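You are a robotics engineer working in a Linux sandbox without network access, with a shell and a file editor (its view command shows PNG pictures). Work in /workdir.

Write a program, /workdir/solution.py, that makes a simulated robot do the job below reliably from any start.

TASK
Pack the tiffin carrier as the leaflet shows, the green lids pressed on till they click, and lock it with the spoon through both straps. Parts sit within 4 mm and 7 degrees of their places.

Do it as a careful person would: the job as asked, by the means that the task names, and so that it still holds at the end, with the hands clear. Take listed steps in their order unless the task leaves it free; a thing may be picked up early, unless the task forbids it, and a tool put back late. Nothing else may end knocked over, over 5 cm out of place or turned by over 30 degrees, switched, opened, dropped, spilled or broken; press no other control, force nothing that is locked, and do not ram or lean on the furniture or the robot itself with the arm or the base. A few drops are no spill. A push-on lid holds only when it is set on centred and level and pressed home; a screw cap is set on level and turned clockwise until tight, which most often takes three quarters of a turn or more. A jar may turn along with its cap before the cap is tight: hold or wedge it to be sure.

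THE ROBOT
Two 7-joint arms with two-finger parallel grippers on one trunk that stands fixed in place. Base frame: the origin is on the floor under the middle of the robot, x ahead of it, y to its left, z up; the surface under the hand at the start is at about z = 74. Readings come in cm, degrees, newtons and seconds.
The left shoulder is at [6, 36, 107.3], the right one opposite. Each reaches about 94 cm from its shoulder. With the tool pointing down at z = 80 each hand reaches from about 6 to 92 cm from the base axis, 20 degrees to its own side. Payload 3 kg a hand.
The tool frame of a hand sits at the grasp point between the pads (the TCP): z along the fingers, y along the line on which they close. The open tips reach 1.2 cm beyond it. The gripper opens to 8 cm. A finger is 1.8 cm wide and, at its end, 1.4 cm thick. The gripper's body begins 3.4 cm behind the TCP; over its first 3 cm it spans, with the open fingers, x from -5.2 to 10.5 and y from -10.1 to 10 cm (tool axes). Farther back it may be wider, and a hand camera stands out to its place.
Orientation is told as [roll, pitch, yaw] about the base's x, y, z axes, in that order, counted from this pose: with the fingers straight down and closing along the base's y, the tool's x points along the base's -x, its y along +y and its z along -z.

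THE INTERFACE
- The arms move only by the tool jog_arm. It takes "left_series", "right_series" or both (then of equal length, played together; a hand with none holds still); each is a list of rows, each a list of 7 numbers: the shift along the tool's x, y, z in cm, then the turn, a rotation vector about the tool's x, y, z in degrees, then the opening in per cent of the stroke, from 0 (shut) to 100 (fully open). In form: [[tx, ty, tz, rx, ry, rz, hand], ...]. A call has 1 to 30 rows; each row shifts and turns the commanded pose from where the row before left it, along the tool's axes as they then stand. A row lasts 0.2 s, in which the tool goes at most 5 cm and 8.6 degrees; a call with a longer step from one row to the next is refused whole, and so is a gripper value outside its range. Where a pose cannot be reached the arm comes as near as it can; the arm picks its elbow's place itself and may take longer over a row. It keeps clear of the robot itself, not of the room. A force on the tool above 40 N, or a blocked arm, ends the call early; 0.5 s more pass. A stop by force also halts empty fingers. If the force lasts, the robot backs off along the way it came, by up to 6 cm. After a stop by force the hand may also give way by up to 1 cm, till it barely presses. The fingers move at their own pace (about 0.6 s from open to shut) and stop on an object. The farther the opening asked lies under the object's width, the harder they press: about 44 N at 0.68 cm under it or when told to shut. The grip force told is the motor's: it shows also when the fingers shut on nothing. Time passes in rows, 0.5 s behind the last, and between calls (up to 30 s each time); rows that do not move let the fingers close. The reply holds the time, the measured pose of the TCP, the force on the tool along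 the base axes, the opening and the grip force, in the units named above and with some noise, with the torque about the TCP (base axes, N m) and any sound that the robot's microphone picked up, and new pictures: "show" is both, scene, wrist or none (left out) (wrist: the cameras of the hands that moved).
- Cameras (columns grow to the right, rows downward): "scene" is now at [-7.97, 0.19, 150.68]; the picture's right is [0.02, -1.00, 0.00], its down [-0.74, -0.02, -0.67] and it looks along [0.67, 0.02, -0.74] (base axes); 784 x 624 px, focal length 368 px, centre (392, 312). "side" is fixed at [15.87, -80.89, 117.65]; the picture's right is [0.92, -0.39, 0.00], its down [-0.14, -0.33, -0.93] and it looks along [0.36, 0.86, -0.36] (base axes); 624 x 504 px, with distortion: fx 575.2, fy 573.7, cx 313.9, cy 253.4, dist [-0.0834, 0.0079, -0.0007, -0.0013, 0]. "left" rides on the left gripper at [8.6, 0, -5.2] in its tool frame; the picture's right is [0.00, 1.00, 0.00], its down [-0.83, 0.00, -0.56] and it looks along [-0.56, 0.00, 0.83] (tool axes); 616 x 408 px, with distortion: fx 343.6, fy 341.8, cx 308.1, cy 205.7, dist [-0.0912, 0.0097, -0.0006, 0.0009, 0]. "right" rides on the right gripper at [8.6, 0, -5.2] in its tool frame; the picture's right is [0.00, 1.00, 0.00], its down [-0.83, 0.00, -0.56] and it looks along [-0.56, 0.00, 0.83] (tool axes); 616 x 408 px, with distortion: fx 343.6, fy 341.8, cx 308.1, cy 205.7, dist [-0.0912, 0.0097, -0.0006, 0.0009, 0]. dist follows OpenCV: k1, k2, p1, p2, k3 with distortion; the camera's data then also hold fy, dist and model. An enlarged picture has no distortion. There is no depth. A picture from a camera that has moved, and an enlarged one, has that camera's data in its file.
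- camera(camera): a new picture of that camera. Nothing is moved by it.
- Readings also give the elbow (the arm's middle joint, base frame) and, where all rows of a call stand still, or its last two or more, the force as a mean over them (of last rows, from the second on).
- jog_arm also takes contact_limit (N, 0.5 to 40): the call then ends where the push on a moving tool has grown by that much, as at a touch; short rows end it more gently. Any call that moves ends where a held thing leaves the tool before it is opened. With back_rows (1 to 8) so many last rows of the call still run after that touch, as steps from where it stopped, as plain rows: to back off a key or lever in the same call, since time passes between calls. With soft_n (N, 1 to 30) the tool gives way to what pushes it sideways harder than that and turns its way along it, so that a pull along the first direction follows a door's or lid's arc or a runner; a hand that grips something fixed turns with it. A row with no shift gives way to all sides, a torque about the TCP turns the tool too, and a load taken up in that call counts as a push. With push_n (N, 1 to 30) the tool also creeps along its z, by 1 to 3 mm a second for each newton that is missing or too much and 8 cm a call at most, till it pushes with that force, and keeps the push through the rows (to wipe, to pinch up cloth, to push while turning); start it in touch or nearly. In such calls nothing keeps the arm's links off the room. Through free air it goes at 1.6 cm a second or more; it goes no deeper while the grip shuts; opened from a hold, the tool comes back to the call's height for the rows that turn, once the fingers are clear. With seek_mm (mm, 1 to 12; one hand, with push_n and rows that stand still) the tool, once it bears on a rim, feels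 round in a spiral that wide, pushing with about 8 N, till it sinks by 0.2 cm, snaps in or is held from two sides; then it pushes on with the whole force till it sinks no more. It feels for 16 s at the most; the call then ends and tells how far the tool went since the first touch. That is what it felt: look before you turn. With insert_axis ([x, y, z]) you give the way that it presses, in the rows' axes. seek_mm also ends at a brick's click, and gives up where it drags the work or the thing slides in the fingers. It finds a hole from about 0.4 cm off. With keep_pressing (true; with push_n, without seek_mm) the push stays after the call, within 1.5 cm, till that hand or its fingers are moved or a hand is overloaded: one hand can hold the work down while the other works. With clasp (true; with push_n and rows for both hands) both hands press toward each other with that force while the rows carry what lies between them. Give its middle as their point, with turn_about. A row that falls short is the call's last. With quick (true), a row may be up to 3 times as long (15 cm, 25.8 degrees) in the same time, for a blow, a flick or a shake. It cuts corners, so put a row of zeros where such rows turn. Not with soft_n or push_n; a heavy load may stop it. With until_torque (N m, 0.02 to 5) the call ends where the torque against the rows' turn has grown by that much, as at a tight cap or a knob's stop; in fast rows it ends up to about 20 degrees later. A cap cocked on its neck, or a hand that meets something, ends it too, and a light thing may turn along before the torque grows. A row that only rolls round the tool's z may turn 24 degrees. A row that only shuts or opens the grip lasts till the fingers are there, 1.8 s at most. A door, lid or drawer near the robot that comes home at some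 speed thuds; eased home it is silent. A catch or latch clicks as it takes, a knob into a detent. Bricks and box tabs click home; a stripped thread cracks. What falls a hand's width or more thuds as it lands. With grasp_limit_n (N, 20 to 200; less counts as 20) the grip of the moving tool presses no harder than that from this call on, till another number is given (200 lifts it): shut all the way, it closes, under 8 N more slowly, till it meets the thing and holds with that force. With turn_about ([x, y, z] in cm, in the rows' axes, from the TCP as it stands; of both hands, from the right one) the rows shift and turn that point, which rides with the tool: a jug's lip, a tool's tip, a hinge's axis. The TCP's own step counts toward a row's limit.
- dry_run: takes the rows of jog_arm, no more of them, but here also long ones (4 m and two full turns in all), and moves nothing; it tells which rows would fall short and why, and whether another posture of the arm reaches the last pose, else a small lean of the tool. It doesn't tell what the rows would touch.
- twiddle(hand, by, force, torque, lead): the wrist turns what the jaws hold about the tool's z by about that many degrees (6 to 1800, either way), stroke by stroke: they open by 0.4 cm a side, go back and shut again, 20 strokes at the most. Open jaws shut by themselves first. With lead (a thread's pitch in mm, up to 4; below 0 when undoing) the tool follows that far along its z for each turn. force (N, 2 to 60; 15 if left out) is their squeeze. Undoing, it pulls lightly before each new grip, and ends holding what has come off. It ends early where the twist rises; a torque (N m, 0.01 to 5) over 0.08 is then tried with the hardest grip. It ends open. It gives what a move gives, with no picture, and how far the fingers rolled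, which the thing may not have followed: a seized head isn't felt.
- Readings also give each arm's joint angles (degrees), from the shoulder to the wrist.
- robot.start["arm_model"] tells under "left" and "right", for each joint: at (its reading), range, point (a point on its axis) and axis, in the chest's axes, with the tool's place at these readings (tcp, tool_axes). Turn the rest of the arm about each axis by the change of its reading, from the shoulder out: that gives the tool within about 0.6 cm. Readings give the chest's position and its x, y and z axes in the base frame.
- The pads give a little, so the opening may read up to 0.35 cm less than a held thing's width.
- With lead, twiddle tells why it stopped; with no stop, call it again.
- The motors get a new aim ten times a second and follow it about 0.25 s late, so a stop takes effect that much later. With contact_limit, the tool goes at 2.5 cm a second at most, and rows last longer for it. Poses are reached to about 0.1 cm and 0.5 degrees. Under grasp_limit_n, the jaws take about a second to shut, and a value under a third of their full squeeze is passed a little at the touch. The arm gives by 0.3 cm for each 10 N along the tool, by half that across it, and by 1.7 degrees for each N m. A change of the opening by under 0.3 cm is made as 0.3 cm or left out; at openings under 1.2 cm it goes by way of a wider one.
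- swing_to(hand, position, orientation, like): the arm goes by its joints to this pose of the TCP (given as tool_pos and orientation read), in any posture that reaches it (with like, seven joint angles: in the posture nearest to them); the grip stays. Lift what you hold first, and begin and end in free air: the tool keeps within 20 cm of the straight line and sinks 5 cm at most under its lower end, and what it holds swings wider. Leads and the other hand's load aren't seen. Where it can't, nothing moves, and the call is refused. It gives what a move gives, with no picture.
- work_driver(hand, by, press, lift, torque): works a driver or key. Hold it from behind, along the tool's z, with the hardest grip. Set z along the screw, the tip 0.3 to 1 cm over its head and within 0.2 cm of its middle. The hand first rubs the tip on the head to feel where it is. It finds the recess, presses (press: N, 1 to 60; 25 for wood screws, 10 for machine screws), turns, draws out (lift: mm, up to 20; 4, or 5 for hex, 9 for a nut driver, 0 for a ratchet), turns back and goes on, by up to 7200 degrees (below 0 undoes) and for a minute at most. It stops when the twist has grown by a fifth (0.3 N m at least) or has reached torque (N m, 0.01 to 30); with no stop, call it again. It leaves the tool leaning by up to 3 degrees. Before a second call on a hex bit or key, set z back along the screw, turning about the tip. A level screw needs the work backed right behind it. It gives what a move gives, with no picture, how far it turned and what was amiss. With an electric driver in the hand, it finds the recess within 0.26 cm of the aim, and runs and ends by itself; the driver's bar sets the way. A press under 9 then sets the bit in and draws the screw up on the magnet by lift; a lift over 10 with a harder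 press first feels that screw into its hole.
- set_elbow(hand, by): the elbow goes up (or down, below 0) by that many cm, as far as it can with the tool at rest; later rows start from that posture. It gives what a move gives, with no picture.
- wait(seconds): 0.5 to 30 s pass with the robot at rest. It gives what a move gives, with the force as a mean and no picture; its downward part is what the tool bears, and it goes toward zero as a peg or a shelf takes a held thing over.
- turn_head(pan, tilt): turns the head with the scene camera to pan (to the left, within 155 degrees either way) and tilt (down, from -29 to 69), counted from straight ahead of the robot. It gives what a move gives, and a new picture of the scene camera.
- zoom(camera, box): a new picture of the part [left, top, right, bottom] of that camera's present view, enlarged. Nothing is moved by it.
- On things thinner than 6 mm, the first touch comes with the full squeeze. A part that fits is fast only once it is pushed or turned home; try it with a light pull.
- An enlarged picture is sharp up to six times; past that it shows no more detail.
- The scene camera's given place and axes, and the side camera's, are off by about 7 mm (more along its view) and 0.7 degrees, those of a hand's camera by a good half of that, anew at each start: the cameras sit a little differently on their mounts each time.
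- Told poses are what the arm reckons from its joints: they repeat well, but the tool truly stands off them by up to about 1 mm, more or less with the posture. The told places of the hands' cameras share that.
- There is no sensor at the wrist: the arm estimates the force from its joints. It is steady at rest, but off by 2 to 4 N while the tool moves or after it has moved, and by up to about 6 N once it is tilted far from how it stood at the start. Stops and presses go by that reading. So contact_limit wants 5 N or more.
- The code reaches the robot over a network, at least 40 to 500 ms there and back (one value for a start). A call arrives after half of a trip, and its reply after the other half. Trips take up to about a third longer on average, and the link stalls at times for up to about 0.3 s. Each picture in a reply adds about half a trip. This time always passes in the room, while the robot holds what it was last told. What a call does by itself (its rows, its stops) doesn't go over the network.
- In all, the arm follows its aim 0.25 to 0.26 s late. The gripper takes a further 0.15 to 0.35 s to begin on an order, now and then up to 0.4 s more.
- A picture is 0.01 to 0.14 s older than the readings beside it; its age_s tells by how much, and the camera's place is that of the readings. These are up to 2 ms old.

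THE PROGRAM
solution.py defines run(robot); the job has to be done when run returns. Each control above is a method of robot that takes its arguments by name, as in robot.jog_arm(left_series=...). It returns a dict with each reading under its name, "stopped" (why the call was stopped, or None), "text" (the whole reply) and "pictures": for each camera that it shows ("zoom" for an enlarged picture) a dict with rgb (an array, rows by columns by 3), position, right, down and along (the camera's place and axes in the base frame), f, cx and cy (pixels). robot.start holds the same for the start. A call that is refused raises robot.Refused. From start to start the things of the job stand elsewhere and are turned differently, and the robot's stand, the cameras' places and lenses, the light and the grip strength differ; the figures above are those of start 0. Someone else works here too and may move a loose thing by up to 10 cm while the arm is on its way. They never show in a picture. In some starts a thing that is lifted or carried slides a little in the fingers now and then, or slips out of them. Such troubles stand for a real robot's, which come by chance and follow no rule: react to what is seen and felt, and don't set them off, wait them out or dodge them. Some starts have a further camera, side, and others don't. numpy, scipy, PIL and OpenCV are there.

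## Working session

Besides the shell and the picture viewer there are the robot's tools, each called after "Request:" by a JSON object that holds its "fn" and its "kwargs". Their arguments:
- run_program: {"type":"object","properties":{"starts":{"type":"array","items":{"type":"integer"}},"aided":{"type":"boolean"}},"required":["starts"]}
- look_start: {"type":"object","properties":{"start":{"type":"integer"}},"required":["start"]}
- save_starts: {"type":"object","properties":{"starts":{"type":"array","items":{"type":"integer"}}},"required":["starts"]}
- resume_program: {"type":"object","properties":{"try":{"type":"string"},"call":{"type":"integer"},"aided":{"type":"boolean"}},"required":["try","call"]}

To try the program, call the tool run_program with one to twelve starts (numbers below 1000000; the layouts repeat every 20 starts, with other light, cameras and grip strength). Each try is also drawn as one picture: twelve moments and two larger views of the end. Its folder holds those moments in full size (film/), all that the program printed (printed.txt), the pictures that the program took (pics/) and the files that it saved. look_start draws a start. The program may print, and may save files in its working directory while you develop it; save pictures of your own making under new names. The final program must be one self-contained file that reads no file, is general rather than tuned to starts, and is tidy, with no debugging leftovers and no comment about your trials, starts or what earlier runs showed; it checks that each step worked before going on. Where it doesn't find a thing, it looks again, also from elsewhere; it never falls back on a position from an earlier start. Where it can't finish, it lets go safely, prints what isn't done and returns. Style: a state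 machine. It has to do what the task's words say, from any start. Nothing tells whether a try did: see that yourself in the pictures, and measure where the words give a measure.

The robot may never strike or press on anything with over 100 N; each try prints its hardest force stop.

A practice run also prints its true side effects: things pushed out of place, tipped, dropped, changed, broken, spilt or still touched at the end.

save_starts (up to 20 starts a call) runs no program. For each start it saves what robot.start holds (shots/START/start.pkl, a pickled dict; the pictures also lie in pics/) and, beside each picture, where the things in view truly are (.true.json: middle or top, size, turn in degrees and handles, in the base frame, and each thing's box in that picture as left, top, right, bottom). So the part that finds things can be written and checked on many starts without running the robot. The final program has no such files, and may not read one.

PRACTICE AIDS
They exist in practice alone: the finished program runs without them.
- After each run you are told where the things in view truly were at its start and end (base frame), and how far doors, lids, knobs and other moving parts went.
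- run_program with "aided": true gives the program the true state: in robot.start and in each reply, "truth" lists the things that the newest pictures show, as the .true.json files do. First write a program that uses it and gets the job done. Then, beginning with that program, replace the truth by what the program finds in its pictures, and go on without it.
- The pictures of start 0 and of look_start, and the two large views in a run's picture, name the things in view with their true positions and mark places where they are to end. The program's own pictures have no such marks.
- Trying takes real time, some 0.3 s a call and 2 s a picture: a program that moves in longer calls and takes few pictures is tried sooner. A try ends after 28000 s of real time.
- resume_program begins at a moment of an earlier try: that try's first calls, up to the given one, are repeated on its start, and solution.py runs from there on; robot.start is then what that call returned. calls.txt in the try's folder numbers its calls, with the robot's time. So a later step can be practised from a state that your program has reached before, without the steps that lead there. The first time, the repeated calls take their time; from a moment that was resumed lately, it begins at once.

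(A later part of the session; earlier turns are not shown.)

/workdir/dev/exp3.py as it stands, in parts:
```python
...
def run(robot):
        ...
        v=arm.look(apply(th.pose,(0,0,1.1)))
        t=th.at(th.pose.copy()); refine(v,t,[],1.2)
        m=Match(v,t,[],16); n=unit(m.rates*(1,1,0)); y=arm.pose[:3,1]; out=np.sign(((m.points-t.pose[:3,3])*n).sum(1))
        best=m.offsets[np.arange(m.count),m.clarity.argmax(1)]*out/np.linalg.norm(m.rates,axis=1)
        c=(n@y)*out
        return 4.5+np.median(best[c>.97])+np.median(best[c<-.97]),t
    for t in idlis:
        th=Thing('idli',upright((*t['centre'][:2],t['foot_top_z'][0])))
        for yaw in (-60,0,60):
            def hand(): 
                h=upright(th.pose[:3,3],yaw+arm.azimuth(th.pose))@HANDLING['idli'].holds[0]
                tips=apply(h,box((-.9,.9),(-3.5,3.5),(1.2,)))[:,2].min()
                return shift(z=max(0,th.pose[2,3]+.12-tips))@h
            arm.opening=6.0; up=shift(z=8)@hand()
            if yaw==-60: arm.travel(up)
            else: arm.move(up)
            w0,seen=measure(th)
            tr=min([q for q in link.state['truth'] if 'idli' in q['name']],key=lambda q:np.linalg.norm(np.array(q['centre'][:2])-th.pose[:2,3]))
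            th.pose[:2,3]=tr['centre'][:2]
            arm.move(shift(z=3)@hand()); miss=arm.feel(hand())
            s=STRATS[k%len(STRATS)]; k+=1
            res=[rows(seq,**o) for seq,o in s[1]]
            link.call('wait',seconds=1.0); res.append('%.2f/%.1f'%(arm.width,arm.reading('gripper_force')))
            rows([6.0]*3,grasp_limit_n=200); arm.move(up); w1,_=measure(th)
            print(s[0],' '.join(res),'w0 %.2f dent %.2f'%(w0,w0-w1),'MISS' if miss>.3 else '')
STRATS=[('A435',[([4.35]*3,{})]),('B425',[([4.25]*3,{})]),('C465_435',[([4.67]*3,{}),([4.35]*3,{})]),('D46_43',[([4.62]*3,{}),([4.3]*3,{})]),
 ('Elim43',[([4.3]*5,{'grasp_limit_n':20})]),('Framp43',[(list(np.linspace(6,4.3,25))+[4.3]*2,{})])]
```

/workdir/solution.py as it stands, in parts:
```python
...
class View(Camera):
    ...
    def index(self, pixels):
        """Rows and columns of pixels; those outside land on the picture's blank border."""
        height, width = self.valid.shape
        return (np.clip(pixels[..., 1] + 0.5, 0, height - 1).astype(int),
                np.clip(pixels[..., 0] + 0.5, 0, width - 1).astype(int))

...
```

Request:
{"fn": "run_program", "kwargs": {"starts": [9,7,8,0,2], "aided": true}}

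```text
start 9: the program ran to its end; ended at 105 s after 67 calls; force stops 0; side effects: none; picture: runs/021_start9/film.png
truly, at the start (base frame, cm): tiffin carrier frame middle [63.1, -1.7, 83.3], turned 2.0 degrees; rice tin middle [46.4, 16.6, 77.0], turned -85.0 degrees; small inner plate middle [64.0, -39.5, 75.2], turned -90.0 degrees; empty tiffin tin middle [44.9, 33.0, 77.0], turned -85.0 degrees; empty tiffin tin middle [61.9, 18.0, 77.0], turned -85.0 degrees; tiffin lid middle [62.8, 33.6, 75.6], turned 22.0 degrees; tiffin handle middle [65.8, -23.9, 77.3], turned -90.0 degrees; long locking spoon middle [43.3, -30.8, 75.7], turned -90.0 degrees; chutney pot middle [50.3, -19.7, 75.7], turned -90.0 degrees; small white idli middle [76.0, -33.1, 75.1], turned -121.0 degrees; chutney pot middle [50.3, -27.2, 75.7], turned -90.0 degrees; small white idli middle [51.8, -42.2, 75.5], turned -90.0 degrees; green pot lid middle [58.1, -19.7, 74.9], turned -90.0 degrees; green pot lid middle [58.1, -27.2, 74.9], turned -90.0 degrees; lunch tray middle [54.8, -30.7, 74.9], turned -90.0 degrees; tin tray middle [53.4, 25.5, 74.7], turned -85.0 degrees
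truly, at the end (base frame, cm): tiffin carrier frame middle [63.1, -1.7, 83.3], turned 2.0 degrees; rice tin middle [46.4, 16.6, 77.0], turned -85.0 degrees; small inner plate middle [64.1, -39.4, 75.2], turned -90.0 degrees; empty tiffin tin middle [44.9, 33.0, 77.0], turned -85.0 degrees; empty tiffin tin middle [61.9, 18.0, 77.0], turned -85.0 degrees; tiffin lid middle [62.8, 33.6, 75.6], turned 22.0 degrees; tiffin handle middle [65.8, -23.8, 77.3], turned -90.0 degrees; long locking spoon middle [43.3, -30.8, 75.7], turned -90.0 degrees; chutney pot middle [50.3, -19.6, 75.7], turned -90.0 degrees; small white idli middle [76.0, -33.0, 75.1], turned -121.0 degrees; chutney pot middle [50.3, -27.1, 75.7], turned -90.0 degrees; small white idli middle [51.8, -42.3, 75.5], turned -90.0 degrees; green pot lid middle [58.1, -19.6, 74.9], turned -90.0 degrees; green pot lid middle [58.1, -27.1, 74.9], turned -90.0 degrees; lunch tray middle [54.8, -30.6, 74.9], turned -90.0 degrees; tin tray middle [53.4, 25.5, 74.7], turned -85.0 degrees
A435 4.35/0.7 4.35/1.3 w0 4.43 dent 0.11 
B425 3.92/24.7! 4.29/1.2 w0 4.39 dent 0.12 
C465_435 4.67/0.1 4.38/0.1 4.38/0.0 w0 4.35 dent 0.00 
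D46_43 4.58/0.0 4.32/1.8 4.32/1.9 w0 4.43 dent 0.01 
Elim43 4.32/2.4 4.32/2.5 w0 4.43 dent 0.00 MISS
Framp43 4.32/3.7 4.32/4.1 w0 4.43 dent -0.00

start 7: the program ran to its end; ended at 119 s after 70 calls; force stops 0; side effects: none; picture: runs/021_start7/film.png
truly, at the start (base frame, cm): tiffin carrier frame middle [64.3, -4.4, 83.3], turned -7.0 degrees; rice tin middle [51.5, 17.2, 77.0], turned -94.0 degrees; small inner plate middle [67.5, -39.0, 75.2], turned -94.0 degrees; empty tiffin tin middle [52.5, 33.6, 77.0], turned -94.0 degrees; empty tiffin tin middle [66.6, 14.1, 77.0], turned -67.0 degrees; tiffin lid middle [68.1, 32.6, 75.6], turned -94.0 degrees; tiffin handle middle [70.5, -23.5, 77.3], turned -94.0 degrees; long locking spoon middle [47.5, -28.8, 75.7], turned -94.0 degrees; chutney pot middle [55.3, -18.2, 75.7], turned -94.0 degrees; small white idli middle [81.5, -38.2, 75.1], turned 1.0 degrees; chutney pot middle [55.9, -30.5, 75.7], turned 25.0 degrees; small white idli middle [55.1, -40.7, 75.5], turned -94.0 degrees; green pot lid middle [63.1, -18.8, 74.9], turned -94.0 degrees; green pot lid middle [62.5, -26.3, 74.9], turned -94.0 degrees; lunch tray middle [59.0, -29.5, 74.9], turned -94.0 degrees; tin tray middle [59.8, 24.9, 74.7], turned -94.0 degrees
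truly, at the end (base frame, cm): tiffin carrier frame middle [64.3, -4.4, 83.3], turned -7.0 degrees; rice tin middle [51.5, 17.2, 77.0], turned -94.0 degrees; small inner plate middle [67.6, -38.6, 75.2], turned -94.0 degrees; empty tiffin tin middle [52.5, 33.6, 77.0], turned -94.0 degrees; empty tiffin tin middle [66.6, 14.1, 77.0], turned -67.0 degrees; tiffin lid middle [68.1, 32.6, 75.6], turned -94.0 degrees; tiffin handle middle [70.6, -23.2, 77.3], turned -94.0 degrees; long locking spoon middle [47.6, -28.4, 75.7], turned -94.0 degrees; chutney pot middle [55.4, -17.8, 75.7], turned -94.0 degrees; small white idli middle [81.5, -38.2, 75.1], turned 1.0 degrees; chutney pot middle [56.0, -30.1, 75.7], turned 25.0 degrees; small white idli middle [55.3, -40.7, 75.5], turned -92.0 degrees; green pot lid middle [63.2, -18.4, 74.9], turned -94.0 degrees; green pot lid middle [62.6, -25.9, 74.9], turned -94.0 degrees; lunch tray middle [59.1, -29.1, 74.9], turned -94.0 degrees; tin tray middle [59.8, 24.9, 74.7], turned -94.0 degrees
A435 4.33/0.1 4.33/0.3 w0 4.34 dent 0.18 
B425 4.22/0.0 4.22/0.1 w0 4.18 dent 0.03 MISS
C465_435 4.62/0.0 4.33/0.1 4.33/0.0 w0 4.15 dent -0.13 MISS
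D46_43 4.62/0.1 4.25/5.3 4.25/5.4 w0 4.33 dent -0.01 
Elim43 4.22/4.5 4.22/4.5 w0 4.33 dent -0.01 MISS
Framp43 4.33/3.8 4.33/2.9 w0 4.34 dent 0.00

start 8: the program ran to its end; ended at 124 s after 68 calls; force stops 0; side effects: none; picture: runs/021_start8/film.png
truly, at the start (base frame, cm): tiffin carrier frame middle [62.3, -6.0, 83.3], turned 21.0 degrees; rice tin middle [52.2, 14.0, 77.0], turned -92.0 degrees; small inner plate middle [69.0, -44.5, 75.2], turned -90.0 degrees; empty tiffin tin middle [52.9, 30.4, 77.0], turned -92.0 degrees; empty tiffin tin middle [67.7, 13.3, 77.0], turned -92.0 degrees; tiffin lid middle [68.9, 28.1, 75.6], turned 6.0 degrees; tiffin handle middle [70.8, -28.9, 77.3], turned -90.0 degrees; long locking spoon middle [48.3, -35.8, 75.7], turned -90.0 degrees; chutney pot middle [55.3, -24.7, 75.7], turned -90.0 degrees; small white idli middle [56.8, -39.7, 75.5], turned -90.0 degrees; chutney pot middle [80.7, -40.8, 75.3], turned 10.0 degrees; small white idli middle [56.8, -47.2, 75.5], turned -90.0 degrees; green pot lid middle [63.1, -24.7, 74.9], turned -90.0 degrees; green pot lid middle [63.1, -32.2, 74.9], turned -90.0 degrees; tin tray middle [60.3, 21.8, 74.7], turned -92.0 degrees; lunch tray middle [59.8, -35.7, 74.9], turned -90.0 degrees
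truly, at the end (base frame, cm): tiffin carrier frame middle [62.3, -6.0, 83.3], turned 21.0 degrees; rice tin middle [52.2, 14.0, 77.0], turned -92.0 degrees; small inner plate middle [69.5, -44.2, 75.2], turned -89.0 degrees; empty tiffin tin middle [52.9, 30.4, 77.0], turned -92.0 degrees; empty tiffin tin middle [67.7, 13.3, 77.0], turned -92.0 degrees; tiffin lid middle [68.9, 28.1, 75.6], turned 6.0 degrees; tiffin handle middle [71.1, -28.6, 77.3], turned -89.0 degrees; long locking spoon middle [48.7, -35.8, 75.7], turned -89.0 degrees; chutney pot middle [55.5, -24.6, 75.7], turned -89.0 degrees; small white idli middle [57.3, -39.6, 75.5], turned -89.0 degrees; chutney pot middle [80.7, -40.8, 75.3], turned 10.0 degrees; small white idli middle [57.3, -47.9, 75.5], turned -92.0 degrees; green pot lid middle [63.3, -24.5, 74.9], turned -89.0 degrees; green pot lid middle [63.4, -32.0, 74.9], turned -89.0 degrees; lunch tray middle [60.2, -35.5, 74.9], turned -89.0 degrees; tin tray middle [60.3, 21.8, 74.7], turned -92.0 degrees
A435 4.39/0.1 4.39/0.1 w0 4.54 dent -0.00 
B425 4.32/4.7 4.32/4.8 w0 4.55 dent 0.00 
C465_435 4.72/0.2 4.39/2.7 4.39/2.1 w0 4.54 dent -0.00 
D46_43 4.57/0.1 4.36/2.4 4.36/2.5 w0 4.55 dent 0.01 
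Elim43 4.21/5.2 4.21/4.8 w0 4.54 dent -0.01 MISS
Framp43 4.28/0.6! 4.28/0.7 w0 4.56 dent 0.13

start 0: the program ran to its end; ended at 130 s after 67 calls; force stops 0; side effects: none; picture: runs/021_start0/film.png
truly, at the start (base frame, cm): tiffin carrier frame middle [61.7, 0.0, 83.3], turned 105.0 degrees; rice tin middle [46.0, 21.1, 77.0], turned -93.0 degrees; small inner plate middle [64.0, -34.5, 75.2], turned -90.0 degrees; empty tiffin tin middle [46.8, 37.5, 77.0], turned -93.0 degrees; empty tiffin tin middle [63.9, 20.8, 77.0], turned -77.0 degrees; tiffin lid middle [62.9, 39.1, 75.6], turned -175.0 degrees; tiffin handle middle [65.8, -18.9, 77.3], turned -90.0 degrees; long locking spoon middle [43.3, -25.8, 75.7], turned -90.0 degrees; chutney pot middle [50.3, -14.7, 75.7], turned -90.0 degrees; small white idli middle [51.8, -29.7, 75.5], turned -90.0 degrees; chutney pot middle [50.3, -22.2, 75.7], turned -90.0 degrees; small white idli middle [51.8, -37.2, 75.5], turned -90.0 degrees; green pot lid middle [58.1, -14.7, 74.9], turned -90.0 degrees; green pot lid middle [73.5, -23.9, 74.5], turned -95.0 degrees; lunch tray middle [54.8, -25.7, 74.9], turned -90.0 degrees; tin tray middle [54.2, 28.9, 74.7], turned -93.0 degrees
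truly, at the end (base frame, cm): tiffin carrier frame middle [61.7, 0.0, 83.3], turned 105.0 degrees; rice tin middle [46.0, 21.1, 77.0], turned -93.0 degrees; small inner plate middle [64.1, -34.2, 75.2], turned -90.0 degrees; empty tiffin tin middle [46.8, 37.5, 77.0], turned -93.0 degrees; empty tiffin tin middle [63.9, 20.8, 77.0], turned -77.0 degrees; tiffin lid middle [62.9, 39.1, 75.6], turned -175.0 degrees; tiffin handle middle [65.9, -18.5, 77.3], turned -90.0 degrees; long locking spoon middle [43.4, -25.5, 75.7], turned -90.0 degrees; chutney pot middle [50.4, -14.3, 75.7], turned -90.0 degrees; small white idli middle [51.8, -29.3, 75.5], turned -90.0 degrees; chutney pot middle [50.4, -21.8, 75.7], turned -90.0 degrees; small white idli middle [51.7, -37.1, 75.5], turned -90.0 degrees; green pot lid middle [58.2, -14.3, 74.9], turned -90.0 degrees; green pot lid middle [73.5, -23.9, 74.5], turned -95.0 degrees; lunch tray middle [54.9, -25.3, 74.9], turned -90.0 degrees; tin tray middle [54.2, 28.9, 74.7], turned -93.0 degrees
A435 4.28/5.3 4.28/5.5 w0 4.54 dent 0.00 
B425 3.81/23.5! 4.22/0.1 w0 4.53 dent 0.24 
C465_435 4.73/0.0 4.32/0.9 4.32/1.3 w0 4.46 dent -0.00 
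D46_43 4.62/0.0 4.22/5.5 4.22/5.4 w0 4.53 dent -0.01 
Elim43 4.25/3.4! 4.28/4.0 w0 4.54 dent -0.00 MISS
Framp43 4.28/4.7! 4.28/4.9 w0 4.54 dent 0.01

start 2: the program ran to its end; ended at 133 s after 67 calls; force stops 0; side effects: none; picture: runs/021_start2/film.png
truly, at the start (base frame, cm): tiffin carrier frame middle [54.8, -4.2, 83.3], turned 79.0 degrees; rice tin middle [45.5, 16.1, 77.0], turned -95.0 degrees; small inner plate middle [63.0, -39.3, 75.2], turned -89.0 degrees; empty tiffin tin middle [46.9, 32.4, 77.0], turned -95.0 degrees; empty tiffin tin middle [61.0, 14.7, 77.0], turned -95.0 degrees; tiffin lid middle [60.5, 32.8, 75.6], turned 98.0 degrees; tiffin handle middle [64.5, -23.7, 77.3], turned -89.0 degrees; long locking spoon middle [42.2, -31.0, 75.7], turned -89.0 degrees; chutney pot middle [49.0, -19.7, 75.7], turned -89.0 degrees; small white idli middle [50.7, -34.7, 75.5], turned -89.0 degrees; chutney pot middle [54.8, -27.1, 75.7], turned 32.0 degrees; small white idli middle [50.9, -42.2, 75.5], turned -89.0 degrees; green pot lid middle [56.8, -19.6, 74.9], turned -89.0 degrees; green pot lid middle [74.8, -31.0, 74.5], turned 60.0 degrees; tin tray middle [53.9, 23.6, 74.7], turned -95.0 degrees; lunch tray middle [53.7, -30.7, 74.9], turned -89.0 degrees
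truly, at the end (base frame, cm): tiffin carrier frame middle [54.8, -4.2, 83.3], turned 79.0 degrees; rice tin middle [45.5, 16.1, 77.0], turned -95.0 degrees; small inner plate middle [63.1, -39.3, 75.2], turned -89.0 degrees; empty tiffin tin middle [46.9, 32.4, 77.0], turned -95.0 degrees; empty tiffin tin middle [61.0, 14.7, 77.0], turned -95.0 degrees; tiffin lid middle [60.5, 32.8, 75.6], turned 98.0 degrees; tiffin handle middle [64.6, -23.6, 77.3], turned -89.0 degrees; long locking spoon middle [42.3, -31.0, 75.7], turned -89.0 degrees; chutney pot middle [49.1, -19.7, 75.7], turned -89.0 degrees; small white idli middle [50.8, -34.9, 75.5], turned -89.0 degrees; chutney pot middle [54.9, -27.1, 75.7], turned 32.0 degrees; small white idli middle [50.9, -42.7, 75.5], turned -89.0 degrees; green pot lid middle [56.9, -19.6, 74.9], turned -89.0 degrees; green pot lid middle [74.8, -31.0, 74.5], turned 60.0 degrees; lunch tray middle [53.8, -30.6, 74.9], turned -89.0 degrees; tin tray middle [53.9, 23.6, 74.7], turned -95.0 degrees
A435 4.35/0.1 4.35/0.0 w0 4.44 dent 0.13 
B425 4.28/5.0 4.28/4.9 w0 4.43 dent 0.00 
C465_435 4.68/0.1 4.40/0.1 4.40/0.5 w0 4.40 dent 0.01 
D46_43 4.59/0.0 4.24/4.0 4.24/5.1 w0 4.45 dent -0.01 
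Elim43 4.26/0.1 4.27/0.2 w0 4.45 dent 0.12 MISS
Framp43 4.30/4.4! 4.30/3.8 w0 4.43 dent -0.00
```

```bash
cd /workdir && python3 - <<'EOF'
s=open('dev/exp3.py').read()
s=s[:s.index('STRATS=[')]+"STRATS=[('D43',[([4.62]*3,{}),([4.3]*3,{})]),('D426',[([4.58]*3,{}),([4.26]*3,{})]),('D43',[([4.62]*3,{}),([4.3]*3,{})]),('G42',[([4.62]*3,{}),([4.2]*3,{})])]\n"
s=s.replace("for yaw in (-60,0,60):","for n,yaw in enumerate((-60,-30,0,-60,-30,0,-45,-15,15,-45)):").replace("if yaw==-60:","if n==0:")
s=s.replace("""print(s[0],' '.join(res),'w0 %.2f dent %.2f'%(w0,w0-w1),'MISS' if miss>.3 else '')""","""print(s[0],res[1],'d%.2f'%(w0-w1),'MISS' if miss>.3 else '',end='| ')""")
open('dev/exp3.py','w').write(s)
EOF
cat src/p[0-5]*.py dev/exp3.py > solution.py && python3 -m py_compile solution.py && echo ok
```

```text
ok
```

Request:
{"fn": "run_program", "kwargs": {"starts": [9,7,0], "aided": true}}

```text
start 9: the program ran to its end; ended at 319 s after 231 calls; force stops 0; side effects: none; picture: runs/022_start9/film.png
truly, at the start (base frame, cm): tiffin carrier frame middle [63.1, -1.7, 83.3], turned 2.0 degrees; rice tin middle [46.4, 16.6, 77.0], turned -85.0 degrees; small inner plate middle [64.0, -39.5, 75.2], turned -90.0 degrees; empty tiffin tin middle [44.9, 33.0, 77.0], turned -85.0 degrees; empty tiffin tin middle [61.9, 18.0, 77.0], turned -85.0 degrees; tiffin lid middle [62.8, 33.6, 75.6], turned 22.0 degrees; tiffin handle middle [65.8, -23.9, 77.3], turned -90.0 degrees; long locking spoon middle [43.3, -30.8, 75.7], turned -90.0 degrees; chutney pot middle [50.3, -19.7, 75.7], turned -90.0 degrees; small white idli middle [76.0, -33.1, 75.1], turned -121.0 degrees; chutney pot middle [50.3, -27.2, 75.7], turned -90.0 degrees; small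 white idli middle [51.8, -42.2, 75.5], turned -90.0 degrees; green pot lid middle [58.1, -19.7, 74.9], turned -90.0 degrees; green pot lid middle [58.1, -27.2, 74.9], turned -90.0 degrees; lunch tray middle [54.8, -30.7, 74.9], turned -90.0 degrees; tin tray middle [53.4, 25.5, 74.7], turned -85.0 degrees
truly, at the end (base frame, cm): tiffin carrier frame middle [63.1, -1.7, 83.3], turned 2.0 degrees; rice tin middle [46.4, 16.6, 77.0], turned -85.0 degrees; small inner plate middle [65.1, -37.6, 75.2], turned -88.0 degrees; empty tiffin tin middle [44.9, 33.0, 77.0], turned -85.0 degrees; empty tiffin tin middle [61.9, 18.0, 77.0], turned -85.0 degrees; tiffin lid middle [62.8, 33.6, 75.6], turned 22.0 degrees; tiffin handle middle [66.5, -21.8, 77.3], turned -89.0 degrees; long locking spoon middle [44.2, -29.4, 75.7], turned -89.0 degrees; chutney pot middle [50.9, -18.1, 75.7], turned -88.0 degrees; small white idli middle [76.0, -32.8, 75.1], turned -121.0 degrees; chutney pot middle [51.1, -25.6, 75.7], turned -88.0 degrees; small white idli middle [50.8, -41.8, 75.5], turned -111.0 degrees; green pot lid middle [58.7, -17.9, 74.9], turned -88.0 degrees; green pot lid middle [58.9, -25.3, 74.9], turned -88.0 degrees; lunch tray middle [55.8, -28.7, 74.9], turned -88.0 degrees; tin tray middle [53.4, 25.5, 74.7], turned -85.0 degrees
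D43 3.97/24.2! d0.13 | D426 4.29/2.6 d-0.01 | D43 4.32/1.3 d-0.01 | G42 3.89/26.1! d0.04 | D43 4.32/0.7 d-0.01 | D426 4.29/2.3 d-0.01 | D43 4.29/0.0 d-0.01 | G42 4.26/2.9 d-0.00 | D43 4.35/3.4 d-0.00 | D426 4.26/0.1 d-0.00 | D43 4.32/2.3! d-0.01 | G42 3.80/21.2! d0.23 MISS| D43 4.29/0.0 d-0.01 MISS| D426 4.29/0.0 d0.01 | D43 4.29/0.7 d-0.01 MISS| G42 4.21/0.9 d-0.01 MISS| D43 4.32/0.5 d-0.01 MISS| D426 4.26/0.4 d-0.00 MISS| D43 4.29/0.8 d0.06 | G42 4.21/0.1 d0.05 MISS|

start 7: the program ran to its end; ended at 559 s after 434 calls; force stops 0; side effects: none; picture: runs/022_start7/film.png
truly, at the start (base frame, cm): tiffin carrier frame middle [64.3, -4.4, 83.3], turned -7.0 degrees; rice tin middle [51.5, 17.2, 77.0], turned -94.0 degrees; small inner plate middle [67.5, -39.0, 75.2], turned -94.0 degrees; empty tiffin tin middle [52.5, 33.6, 77.0], turned -94.0 degrees; empty tiffin tin middle [66.6, 14.1, 77.0], turned -67.0 degrees; tiffin lid middle [68.1, 32.6, 75.6], turned -94.0 degrees; tiffin handle middle [70.5, -23.5, 77.3], turned -94.0 degrees; long locking spoon middle [47.5, -28.8, 75.7], turned -94.0 degrees; chutney pot middle [55.3, -18.2, 75.7], turned -94.0 degrees; small white idli middle [81.5, -38.2, 75.1], turned 1.0 degrees; chutney pot middle [55.9, -30.5, 75.7], turned 25.0 degrees; small white idli middle [55.1, -40.7, 75.5], turned -94.0 degrees; green pot lid middle [63.1, -18.8, 74.9], turned -94.0 degrees; green pot lid middle [62.5, -26.3, 74.9], turned -94.0 degrees; lunch tray middle [59.0, -29.5, 74.9], turned -94.0 degrees; tin tray middle [59.8, 24.9, 74.7], turned -94.0 degrees
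truly, at the end (base frame, cm): tiffin carrier frame middle [64.3, -4.4, 83.3], turned -7.0 degrees; rice tin middle [51.5, 17.2, 77.0], turned -94.0 degrees; small inner plate middle [68.8, -36.7, 75.2], turned -93.0 degrees; empty tiffin tin middle [52.5, 33.6, 77.0], turned -94.0 degrees; empty tiffin tin middle [66.6, 14.1, 77.0], turned -67.0 degrees; tiffin lid middle [68.1, 32.6, 75.6], turned -94.0 degrees; tiffin handle middle [71.5, -21.1, 77.3], turned -93.0 degrees; long locking spoon middle [48.7, -26.9, 75.7], turned -93.0 degrees; chutney pot middle [56.2, -16.3, 75.7], turned -93.0 degrees; small white idli middle [89.3, -34.0, 75.1], turned 3.0 degrees; chutney pot middle [57.0, -28.5, 75.7], turned 26.0 degrees; small white idli middle [54.3, -39.9, 75.8], turned -111.0 degrees; green pot lid middle [64.0, -16.6, 74.9], turned -93.0 degrees; green pot lid middle [63.7, -23.9, 74.9], turned -93.0 degrees; lunch tray middle [60.4, -26.9, 74.9], turned -93.0 degrees; tin tray middle [59.8, 24.9, 74.7], turned -94.0 degrees
  return _methods._mean(a, axis=axis, dtype=dtype,
  ret = ret.dtype.type(ret / rcount)
G42 4.20/0.1 dnan MISS| D43 4.30/0.1 dnan MISS| D426 4.30/0.1 dnan MISS| D43 4.30/0.1 dnan MISS| G42 4.20/0.1 dnan MISS| D43 4.30/0.0 dnan MISS| D426 4.30/0.1 dnan MISS| D43 3.92/21.6! d0.14 | G42 4.10/4.7 d-0.01 MISS| D43 4.33/0.1 d0.00 MISS| D426 4.25/0.9 d0.01 | D43 4.30/1.4 d-0.00 MISS| G42 4.25/1.2 d0.00 MISS| D43 4.12/5.9 d0.01 MISS| D426 4.30/2.8 d-0.00 MISS| D43 4.35/1.1 d0.16 | G42 4.15/0.4 d-0.05 MISS|

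start 0: the program ran to its end; ended at 411 s after 232 calls; force stops 0; side effects: tf idli0 broken; picture: runs/022_start0/film.png
truly, at the start (base frame, cm): tiffin carrier frame middle [61.7, 0.0, 83.3], turned 105.0 degrees; rice tin middle [46.0, 21.1, 77.0], turned -93.0 degrees; small inner plate middle [64.0, -34.5, 75.2], turned -90.0 degrees; empty tiffin tin middle [46.8, 37.5, 77.0], turned -93.0 degrees; empty tiffin tin middle [63.9, 20.8, 77.0], turned -77.0 degrees; tiffin lid middle [62.9, 39.1, 75.6], turned -175.0 degrees; tiffin handle middle [65.8, -18.9, 77.3], turned -90.0 degrees; long locking spoon middle [43.3, -25.8, 75.7], turned -90.0 degrees; chutney pot middle [50.3, -14.7, 75.7], turned -90.0 degrees; small white idli middle [51.8, -29.7, 75.5], turned -90.0 degrees; chutney pot middle [50.3, -22.2, 75.7], turned -90.0 degrees; small white idli middle [51.8, -37.2, 75.5], turned -90.0 degrees; green pot lid middle [58.1, -14.7, 74.9], turned -90.0 degrees; green pot lid middle [73.5, -23.9, 74.5], turned -95.0 degrees; lunch tray middle [54.8, -25.7, 74.9], turned -90.0 degrees; tin tray middle [54.2, 28.9, 74.7], turned -93.0 degrees
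truly, at the end (base frame, cm): tiffin carrier frame middle [61.7, 0.0, 83.3], turned 105.0 degrees; rice tin middle [46.0, 21.1, 77.0], turned -93.0 degrees; small inner plate middle [64.5, -33.9, 75.2], turned -89.0 degrees; empty tiffin tin middle [46.8, 37.5, 77.0], turned -93.0 degrees; empty tiffin tin middle [63.9, 20.8, 77.0], turned -77.0 degrees; tiffin lid middle [62.9, 39.1, 75.6], turned -175.0 degrees; tiffin handle middle [66.7, -17.9, 77.3], turned -87.0 degrees; long locking spoon middle [43.7, -25.4, 75.7], turned -90.0 degrees; chutney pot middle [50.6, -14.2, 75.7], turned -89.0 degrees; small white idli middle [57.8, -26.9, 75.5], turned -95.0 degrees; chutney pot middle [50.7, -21.7, 75.7], turned -89.0 degrees; small white idli middle [51.8, -37.7, 75.5], turned -86.0 degrees; green pot lid middle [58.4, -14.2, 74.9], turned -89.0 degrees; green pot lid middle [73.5, -23.9, 74.5], turned -95.0 degrees; lunch tray middle [55.2, -25.0, 74.9], turned -89.0 degrees; tin tray middle [54.2, 28.9, 74.7], turned -93.0 degrees
D43 4.35/2.4 d0.05 | D426 4.32/1.9 d-0.00 | D43 4.22/5.7 d0.00 | G42 4.32/4.1 d0.01 | D43 4.22/5.9 d0.00 | D426 4.28/2.7 d-0.00 | D43 4.35/2.6 d-0.00 | G42 3.77/23.3! d0.31 | D43 4.35/0.0 d0.00 | D426 4.25/0.1 d-0.00 | D43 4.22/5.6 d0.00 | G42 4.18/0.2! d0.17 MISS| D43 4.28/0.0 d0.00 MISS| D426 4.28/0.0 d0.00 | D43 4.28/0.0 d-0.00 MISS| G42 4.22/0.7 d0.01 MISS| D43 4.35/0.5 d-0.01 MISS| D426 4.25/0.2 d0.01 MISS| D43 4.28/1.6 d-0.01 MISS| G42 4.22/0.9 d-0.01 MISS|
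```

```bash
cd /workdir && awk '/CHOOSE spoon/{f=1} f' runs/020_start8/log.txt | cut -c1-170 | head -90; awk '/CHOOSE spoon/{f=1} f' runs/020_start3/log.txt | cut -c1-170 | tail -32
```

```text
#528 t=1100 cpu=88 CHOOSE spoon
   plan right take 1.4 put 0.9 [48.4,-43.4,75.3] yaw 90 place [-9.7,0.0,16.78] 0
#528 t=1100 cpu=88 APPROACH spoon
   loc p93r spoon L0.87 q0.87 n230 d [0.12,-0.04,0.0] -0.0 err[0.14,0.05,0.0] yaw0.2 
   loc p94r spoon L0.90 q0.90 n420 d [-0.03,0.04,0.0] 0.0 err[0.1,0.02,0.0] yaw0.2 
#534 t=1111 cpu=88 GRASP spoon
   feel 0.07 miss 0.07 F [-0.1, 0.4, 1.8]
   grip 0.0 2.84 38.4 F [0.6, -0.2, 1.4]
#540 t=1123 cpu=88 LIFT spoon
#541 t=1125 cpu=88 CARRY spoon
   loc p95r carrier L0.50 q0.50 n530 d [-0.08,0.11,0.04] 1.8 err[-0.1,0.23,-0.0] yaw0.2 
#545 t=1133 cpu=89 ALIGN spoon
#547 t=1139 cpu=89 AIM_SPOON spoon
   free ['p96L', 'p97r'] spoon L0.16 d [-0.12,-0.04,0.06] [0.9,1.6,2.2] err[0.16,0.24,4.32] yaw1.1 TILT14
#553 t=1149 cpu=90 CARRY spoon
   loc p98r carrier L0.49 q0.49 n537 d [0.02,-0.03,0.0] -0.0 err[-0.08,0.21,0.0] yaw0.1 
#556 t=1154 cpu=91 ALIGN spoon
#558 t=1159 cpu=91 AIM_SPOON spoon
   free ['p99L', 'p100r'] spoon L0.16 d [-0.1,-0.03,0.17] [1.3,-2.3,-1.9] err[0.36,-0.27,4.3] yaw-2.8 TILT14
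#563 t=1168 cpu=92 CARRY spoon
   loc p101r carrier L0.49 q0.49 n541 d [0.01,-0.05,-0.0] -0.3 err[-0.05,0.17,-0.0] yaw-0.2 
#566 t=1172 cpu=93 ALIGN spoon
     #568 SLIDE spoon align [-0.2,-0.1,-0.5,-4.0,-0.6] w 2.84 z 92
#568 t=1178 cpu=93 AIM_SPOON spoon
   free ['p102L', 'p103r'] spoon L0.20 d [-0.03,0.03,-0.14] [1.6,1.8,2.0] err[0.25,0.46,2.89] yaw1.7 TILT10
#575 t=1190 cpu=94 CARRY spoon
   loc p104r carrier L0.51 q0.51 n539 d [-0.03,0.03,-0.0] 0.0 err[-0.09,0.19,-0.0] yaw-0.2 
#578 t=1194 cpu=95 ALIGN spoon
#580 t=1199 cpu=95 AIM_SPOON spoon
   free ['p105L', 'p106r'] spoon L0.24 d [0.0,0.03,-0.3] [-0.7,4.3,-2.3] err[0.42,-0.1,2.88] yaw-2.5 TILT10
#587 t=1212 cpu=95 CARRY spoon
   loc p107r carrier L0.50 q0.50 n533 d [0.03,0.01,-0.0] 0.2 err[-0.06,0.21,-0.0] yaw-0.0 
#590 t=1216 cpu=96 ALIGN spoon
#592 t=1221 cpu=96 AIM_SPOON spoon
   free ['p108L', 'p109r'] spoon L0.23 d [-0.03,0.05,-0.29] [-0.6,4.3,-2.3] err[0.39,-0.08,2.83] yaw-2.4 TILT10
#599 t=1233 cpu=97 CARRY spoon
   loc p110r carrier L0.50 q0.50 n541 d [0.02,-0.04,0.0] -0.1 err[-0.03,0.17,-0.0] yaw-0.1 
#602 t=1238 cpu=98 ALIGN spoon
#604 t=1243 cpu=98 AIM_SPOON spoon
   free ['p111L', 'p112r'] spoon L0.21 d [0.35,-0.03,-0.31] [0.5,1.0,2.1] err[0.65,0.56,2.82] yaw2.1 TILT10
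#608 t=1251 cpu=99 CARRY spoon
   loc p113r carrier L0.50 q0.50 n533 d [-0.05,0.06,-0.0] 0.1 err[-0.09,0.22,-0.0] yaw-0.1 
#611 t=1255 cpu=100 ALIGN spoon
#613 t=1260 cpu=100 AIM_SPOON spoon
   free ['p114L', 'p115r'] spoon L0.19 d [-0.08,0.1,-0.1] [1.4,1.6,1.4] err[0.16,0.34,2.94] yaw1.3 TILT10
#620 t=1272 cpu=101 CARRY spoon
   loc p116r carrier L0.51 q0.51 n537 d [0.03,-0.05,0.0] -0.1 err[-0.05,0.18,-0.0] yaw-0.2 
#623 t=1276 cpu=102 ALIGN spoon
#625 t=1282 cpu=102 AIM_SPOON spoon
   free ['p117L', 'p118r'] spoon L0.20 d [-0.03,0.07,-0.08] [1.8,1.5,1.7] err[0.27,0.39,2.95] yaw1.4 TILT10
#630 t=1291 cpu=102 CARRY spoon
   loc p119r carrier L0.50 q0.50 n539 d [-0.0,-0.03,-0.0] 0.0 err[-0.05,0.15,-0.01] yaw-0.2 
#633 t=1295 cpu=103 ALIGN spoon
     #634 SLIDE spoon align [0.0,-0.1,-0.2,-1.0,-1.1] w 2.84 z 103
#635 t=1300 cpu=103 AIM_SPOON spoon
   free ['p120L', 'p121r'] spoon L0.33 d [-0.05,-0.03,-0.26] [-1.9,5.7,-1.3] err[0.29,0.02,2.44] yaw-0.5 TILT9
#642 t=1312 cpu=104 GIVE_UP spoon
     #647 SLIDE spoon give_up [-0.3,0.1,-0.6,-4.0,0.5] w 2.84 z 77
     #648 SLIDE spoon give_up [-0.2,-0.0,-0.4,-1.0,0.5] w 2.84 z 77
   feel 0.08 miss 0.10 F [1.3, 0.7, 2.3]
   grip 4.2 4.25 0.1 F [2.3, 1.3, 0.8]
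     REFUSED swing_to it found no way there; nothing moved
   swing False [24.0,-34.0,103.0] [76.0,43.0,-0.0,60.0,-2.0,86.0,-193.0] [42.0,15.0,31.0,105.0,-5.0,69.0,-155.0] dt 0
   travel miss 23.90 [24.0,-34.0,84.0] [42.0,15.0,31.0,105.0,-5.0,69.0,-155.0]
   loc p91l spoon L0.29 q0.42 n166 d [3.46,0.38,-1.3] -0.2 err[-9.68,22.87,-1.3] yaw-0.0 NOT FOUND
#514 t=973 cpu=81 CHOOSE spoon
#514 t=973 cpu=81 SEARCH spoon
   find p92r spoon [33.1,-53.2] err[-0.15,0.2,-0.0] yaw-0.1 [0.84,0.38,0.34,0.31]
#517 t=980 cpu=82 CHOOSE spoon
   plan right take 2.1 put 0.1 [33.1,-53.2,75.3] yaw 90 place [9.7,-0.0,16.78] 180
#517 t=980 cpu=82 APPROACH spoon
   loc p93r spoon L0.90 q0.90 n227 d [0.01,-0.15,0.0] -0.1 err[0.0,0.2,0.0] yaw-0.1 
   loc p94r spoon L0.91 q0.91 n404 d [-0.07,0.08,0.01] -0.0 err[-0.08,0.14,0.01] yaw-0.2 
#523 t=991 cpu=83 GRASP spoon
   feel 0.01 miss 0.03 F [1.4, 0.2, -0.1]
   grip 0.0 2.83 36.3 F [1.9, -0.5, -1.5]
#529 t=1002 cpu=83 LIFT spoon
#530 t=1004 cpu=83 CARRY spoon
   loc p95r carrier L0.56 q0.56 n483 d [-0.03,0.15,0.02] -0.4 err[0.0,0.1,0.02] yaw-0.2 
#533 t=1009 cpu=84 ALIGN spoon
#535 t=1013 cpu=84 AIM_SPOON spoon
   free ['p96L', 'p97r'] spoon L0.73 d [-0.07,0.11,0.02] [0.4,0.0,-0.2] err[-0.17,0.07,0.13] yaw-0.5 TILT1
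#543 t=1025 cpu=84 THREAD spoon
   feel -0.01 miss 0.04 F [2.0, -1.2, -1.4]
   feel -0.03 miss 0.05 F [0.1, -0.2, -1.7]
   feel -0.01 miss 0.03 F [2.2, 0.6, 0.7]
#550 t=1040 cpu=84 RELEASE spoon
   grip 4.2 4.23 0.1 F [3.3, 0.8, 0.0]
#554 t=1051 cpu=84 INSPECT spoon
   loc p100r carrier L0.54 q0.54 n673 d [0.1,-0.1,0.01] -0.0 err[-0.09,0.01,0.02] yaw-0.2 
   free ['p100r'] spoon L0.72 d [0.13,-0.13,-0.13] [1.8,0.4,0.4] err[-0.15,0.07,-0.03] yaw0.1
#557 t=1055 cpu=86 CHOOSE 
#557 t=1055 cpu=86 FINISH 
```

```bash
cd /workdir && python3 dev/show.py 020_start8 1 p95r:raw p96L:raw p97r:raw p102L:raw
```

```text
(822, 1232, 3)
```

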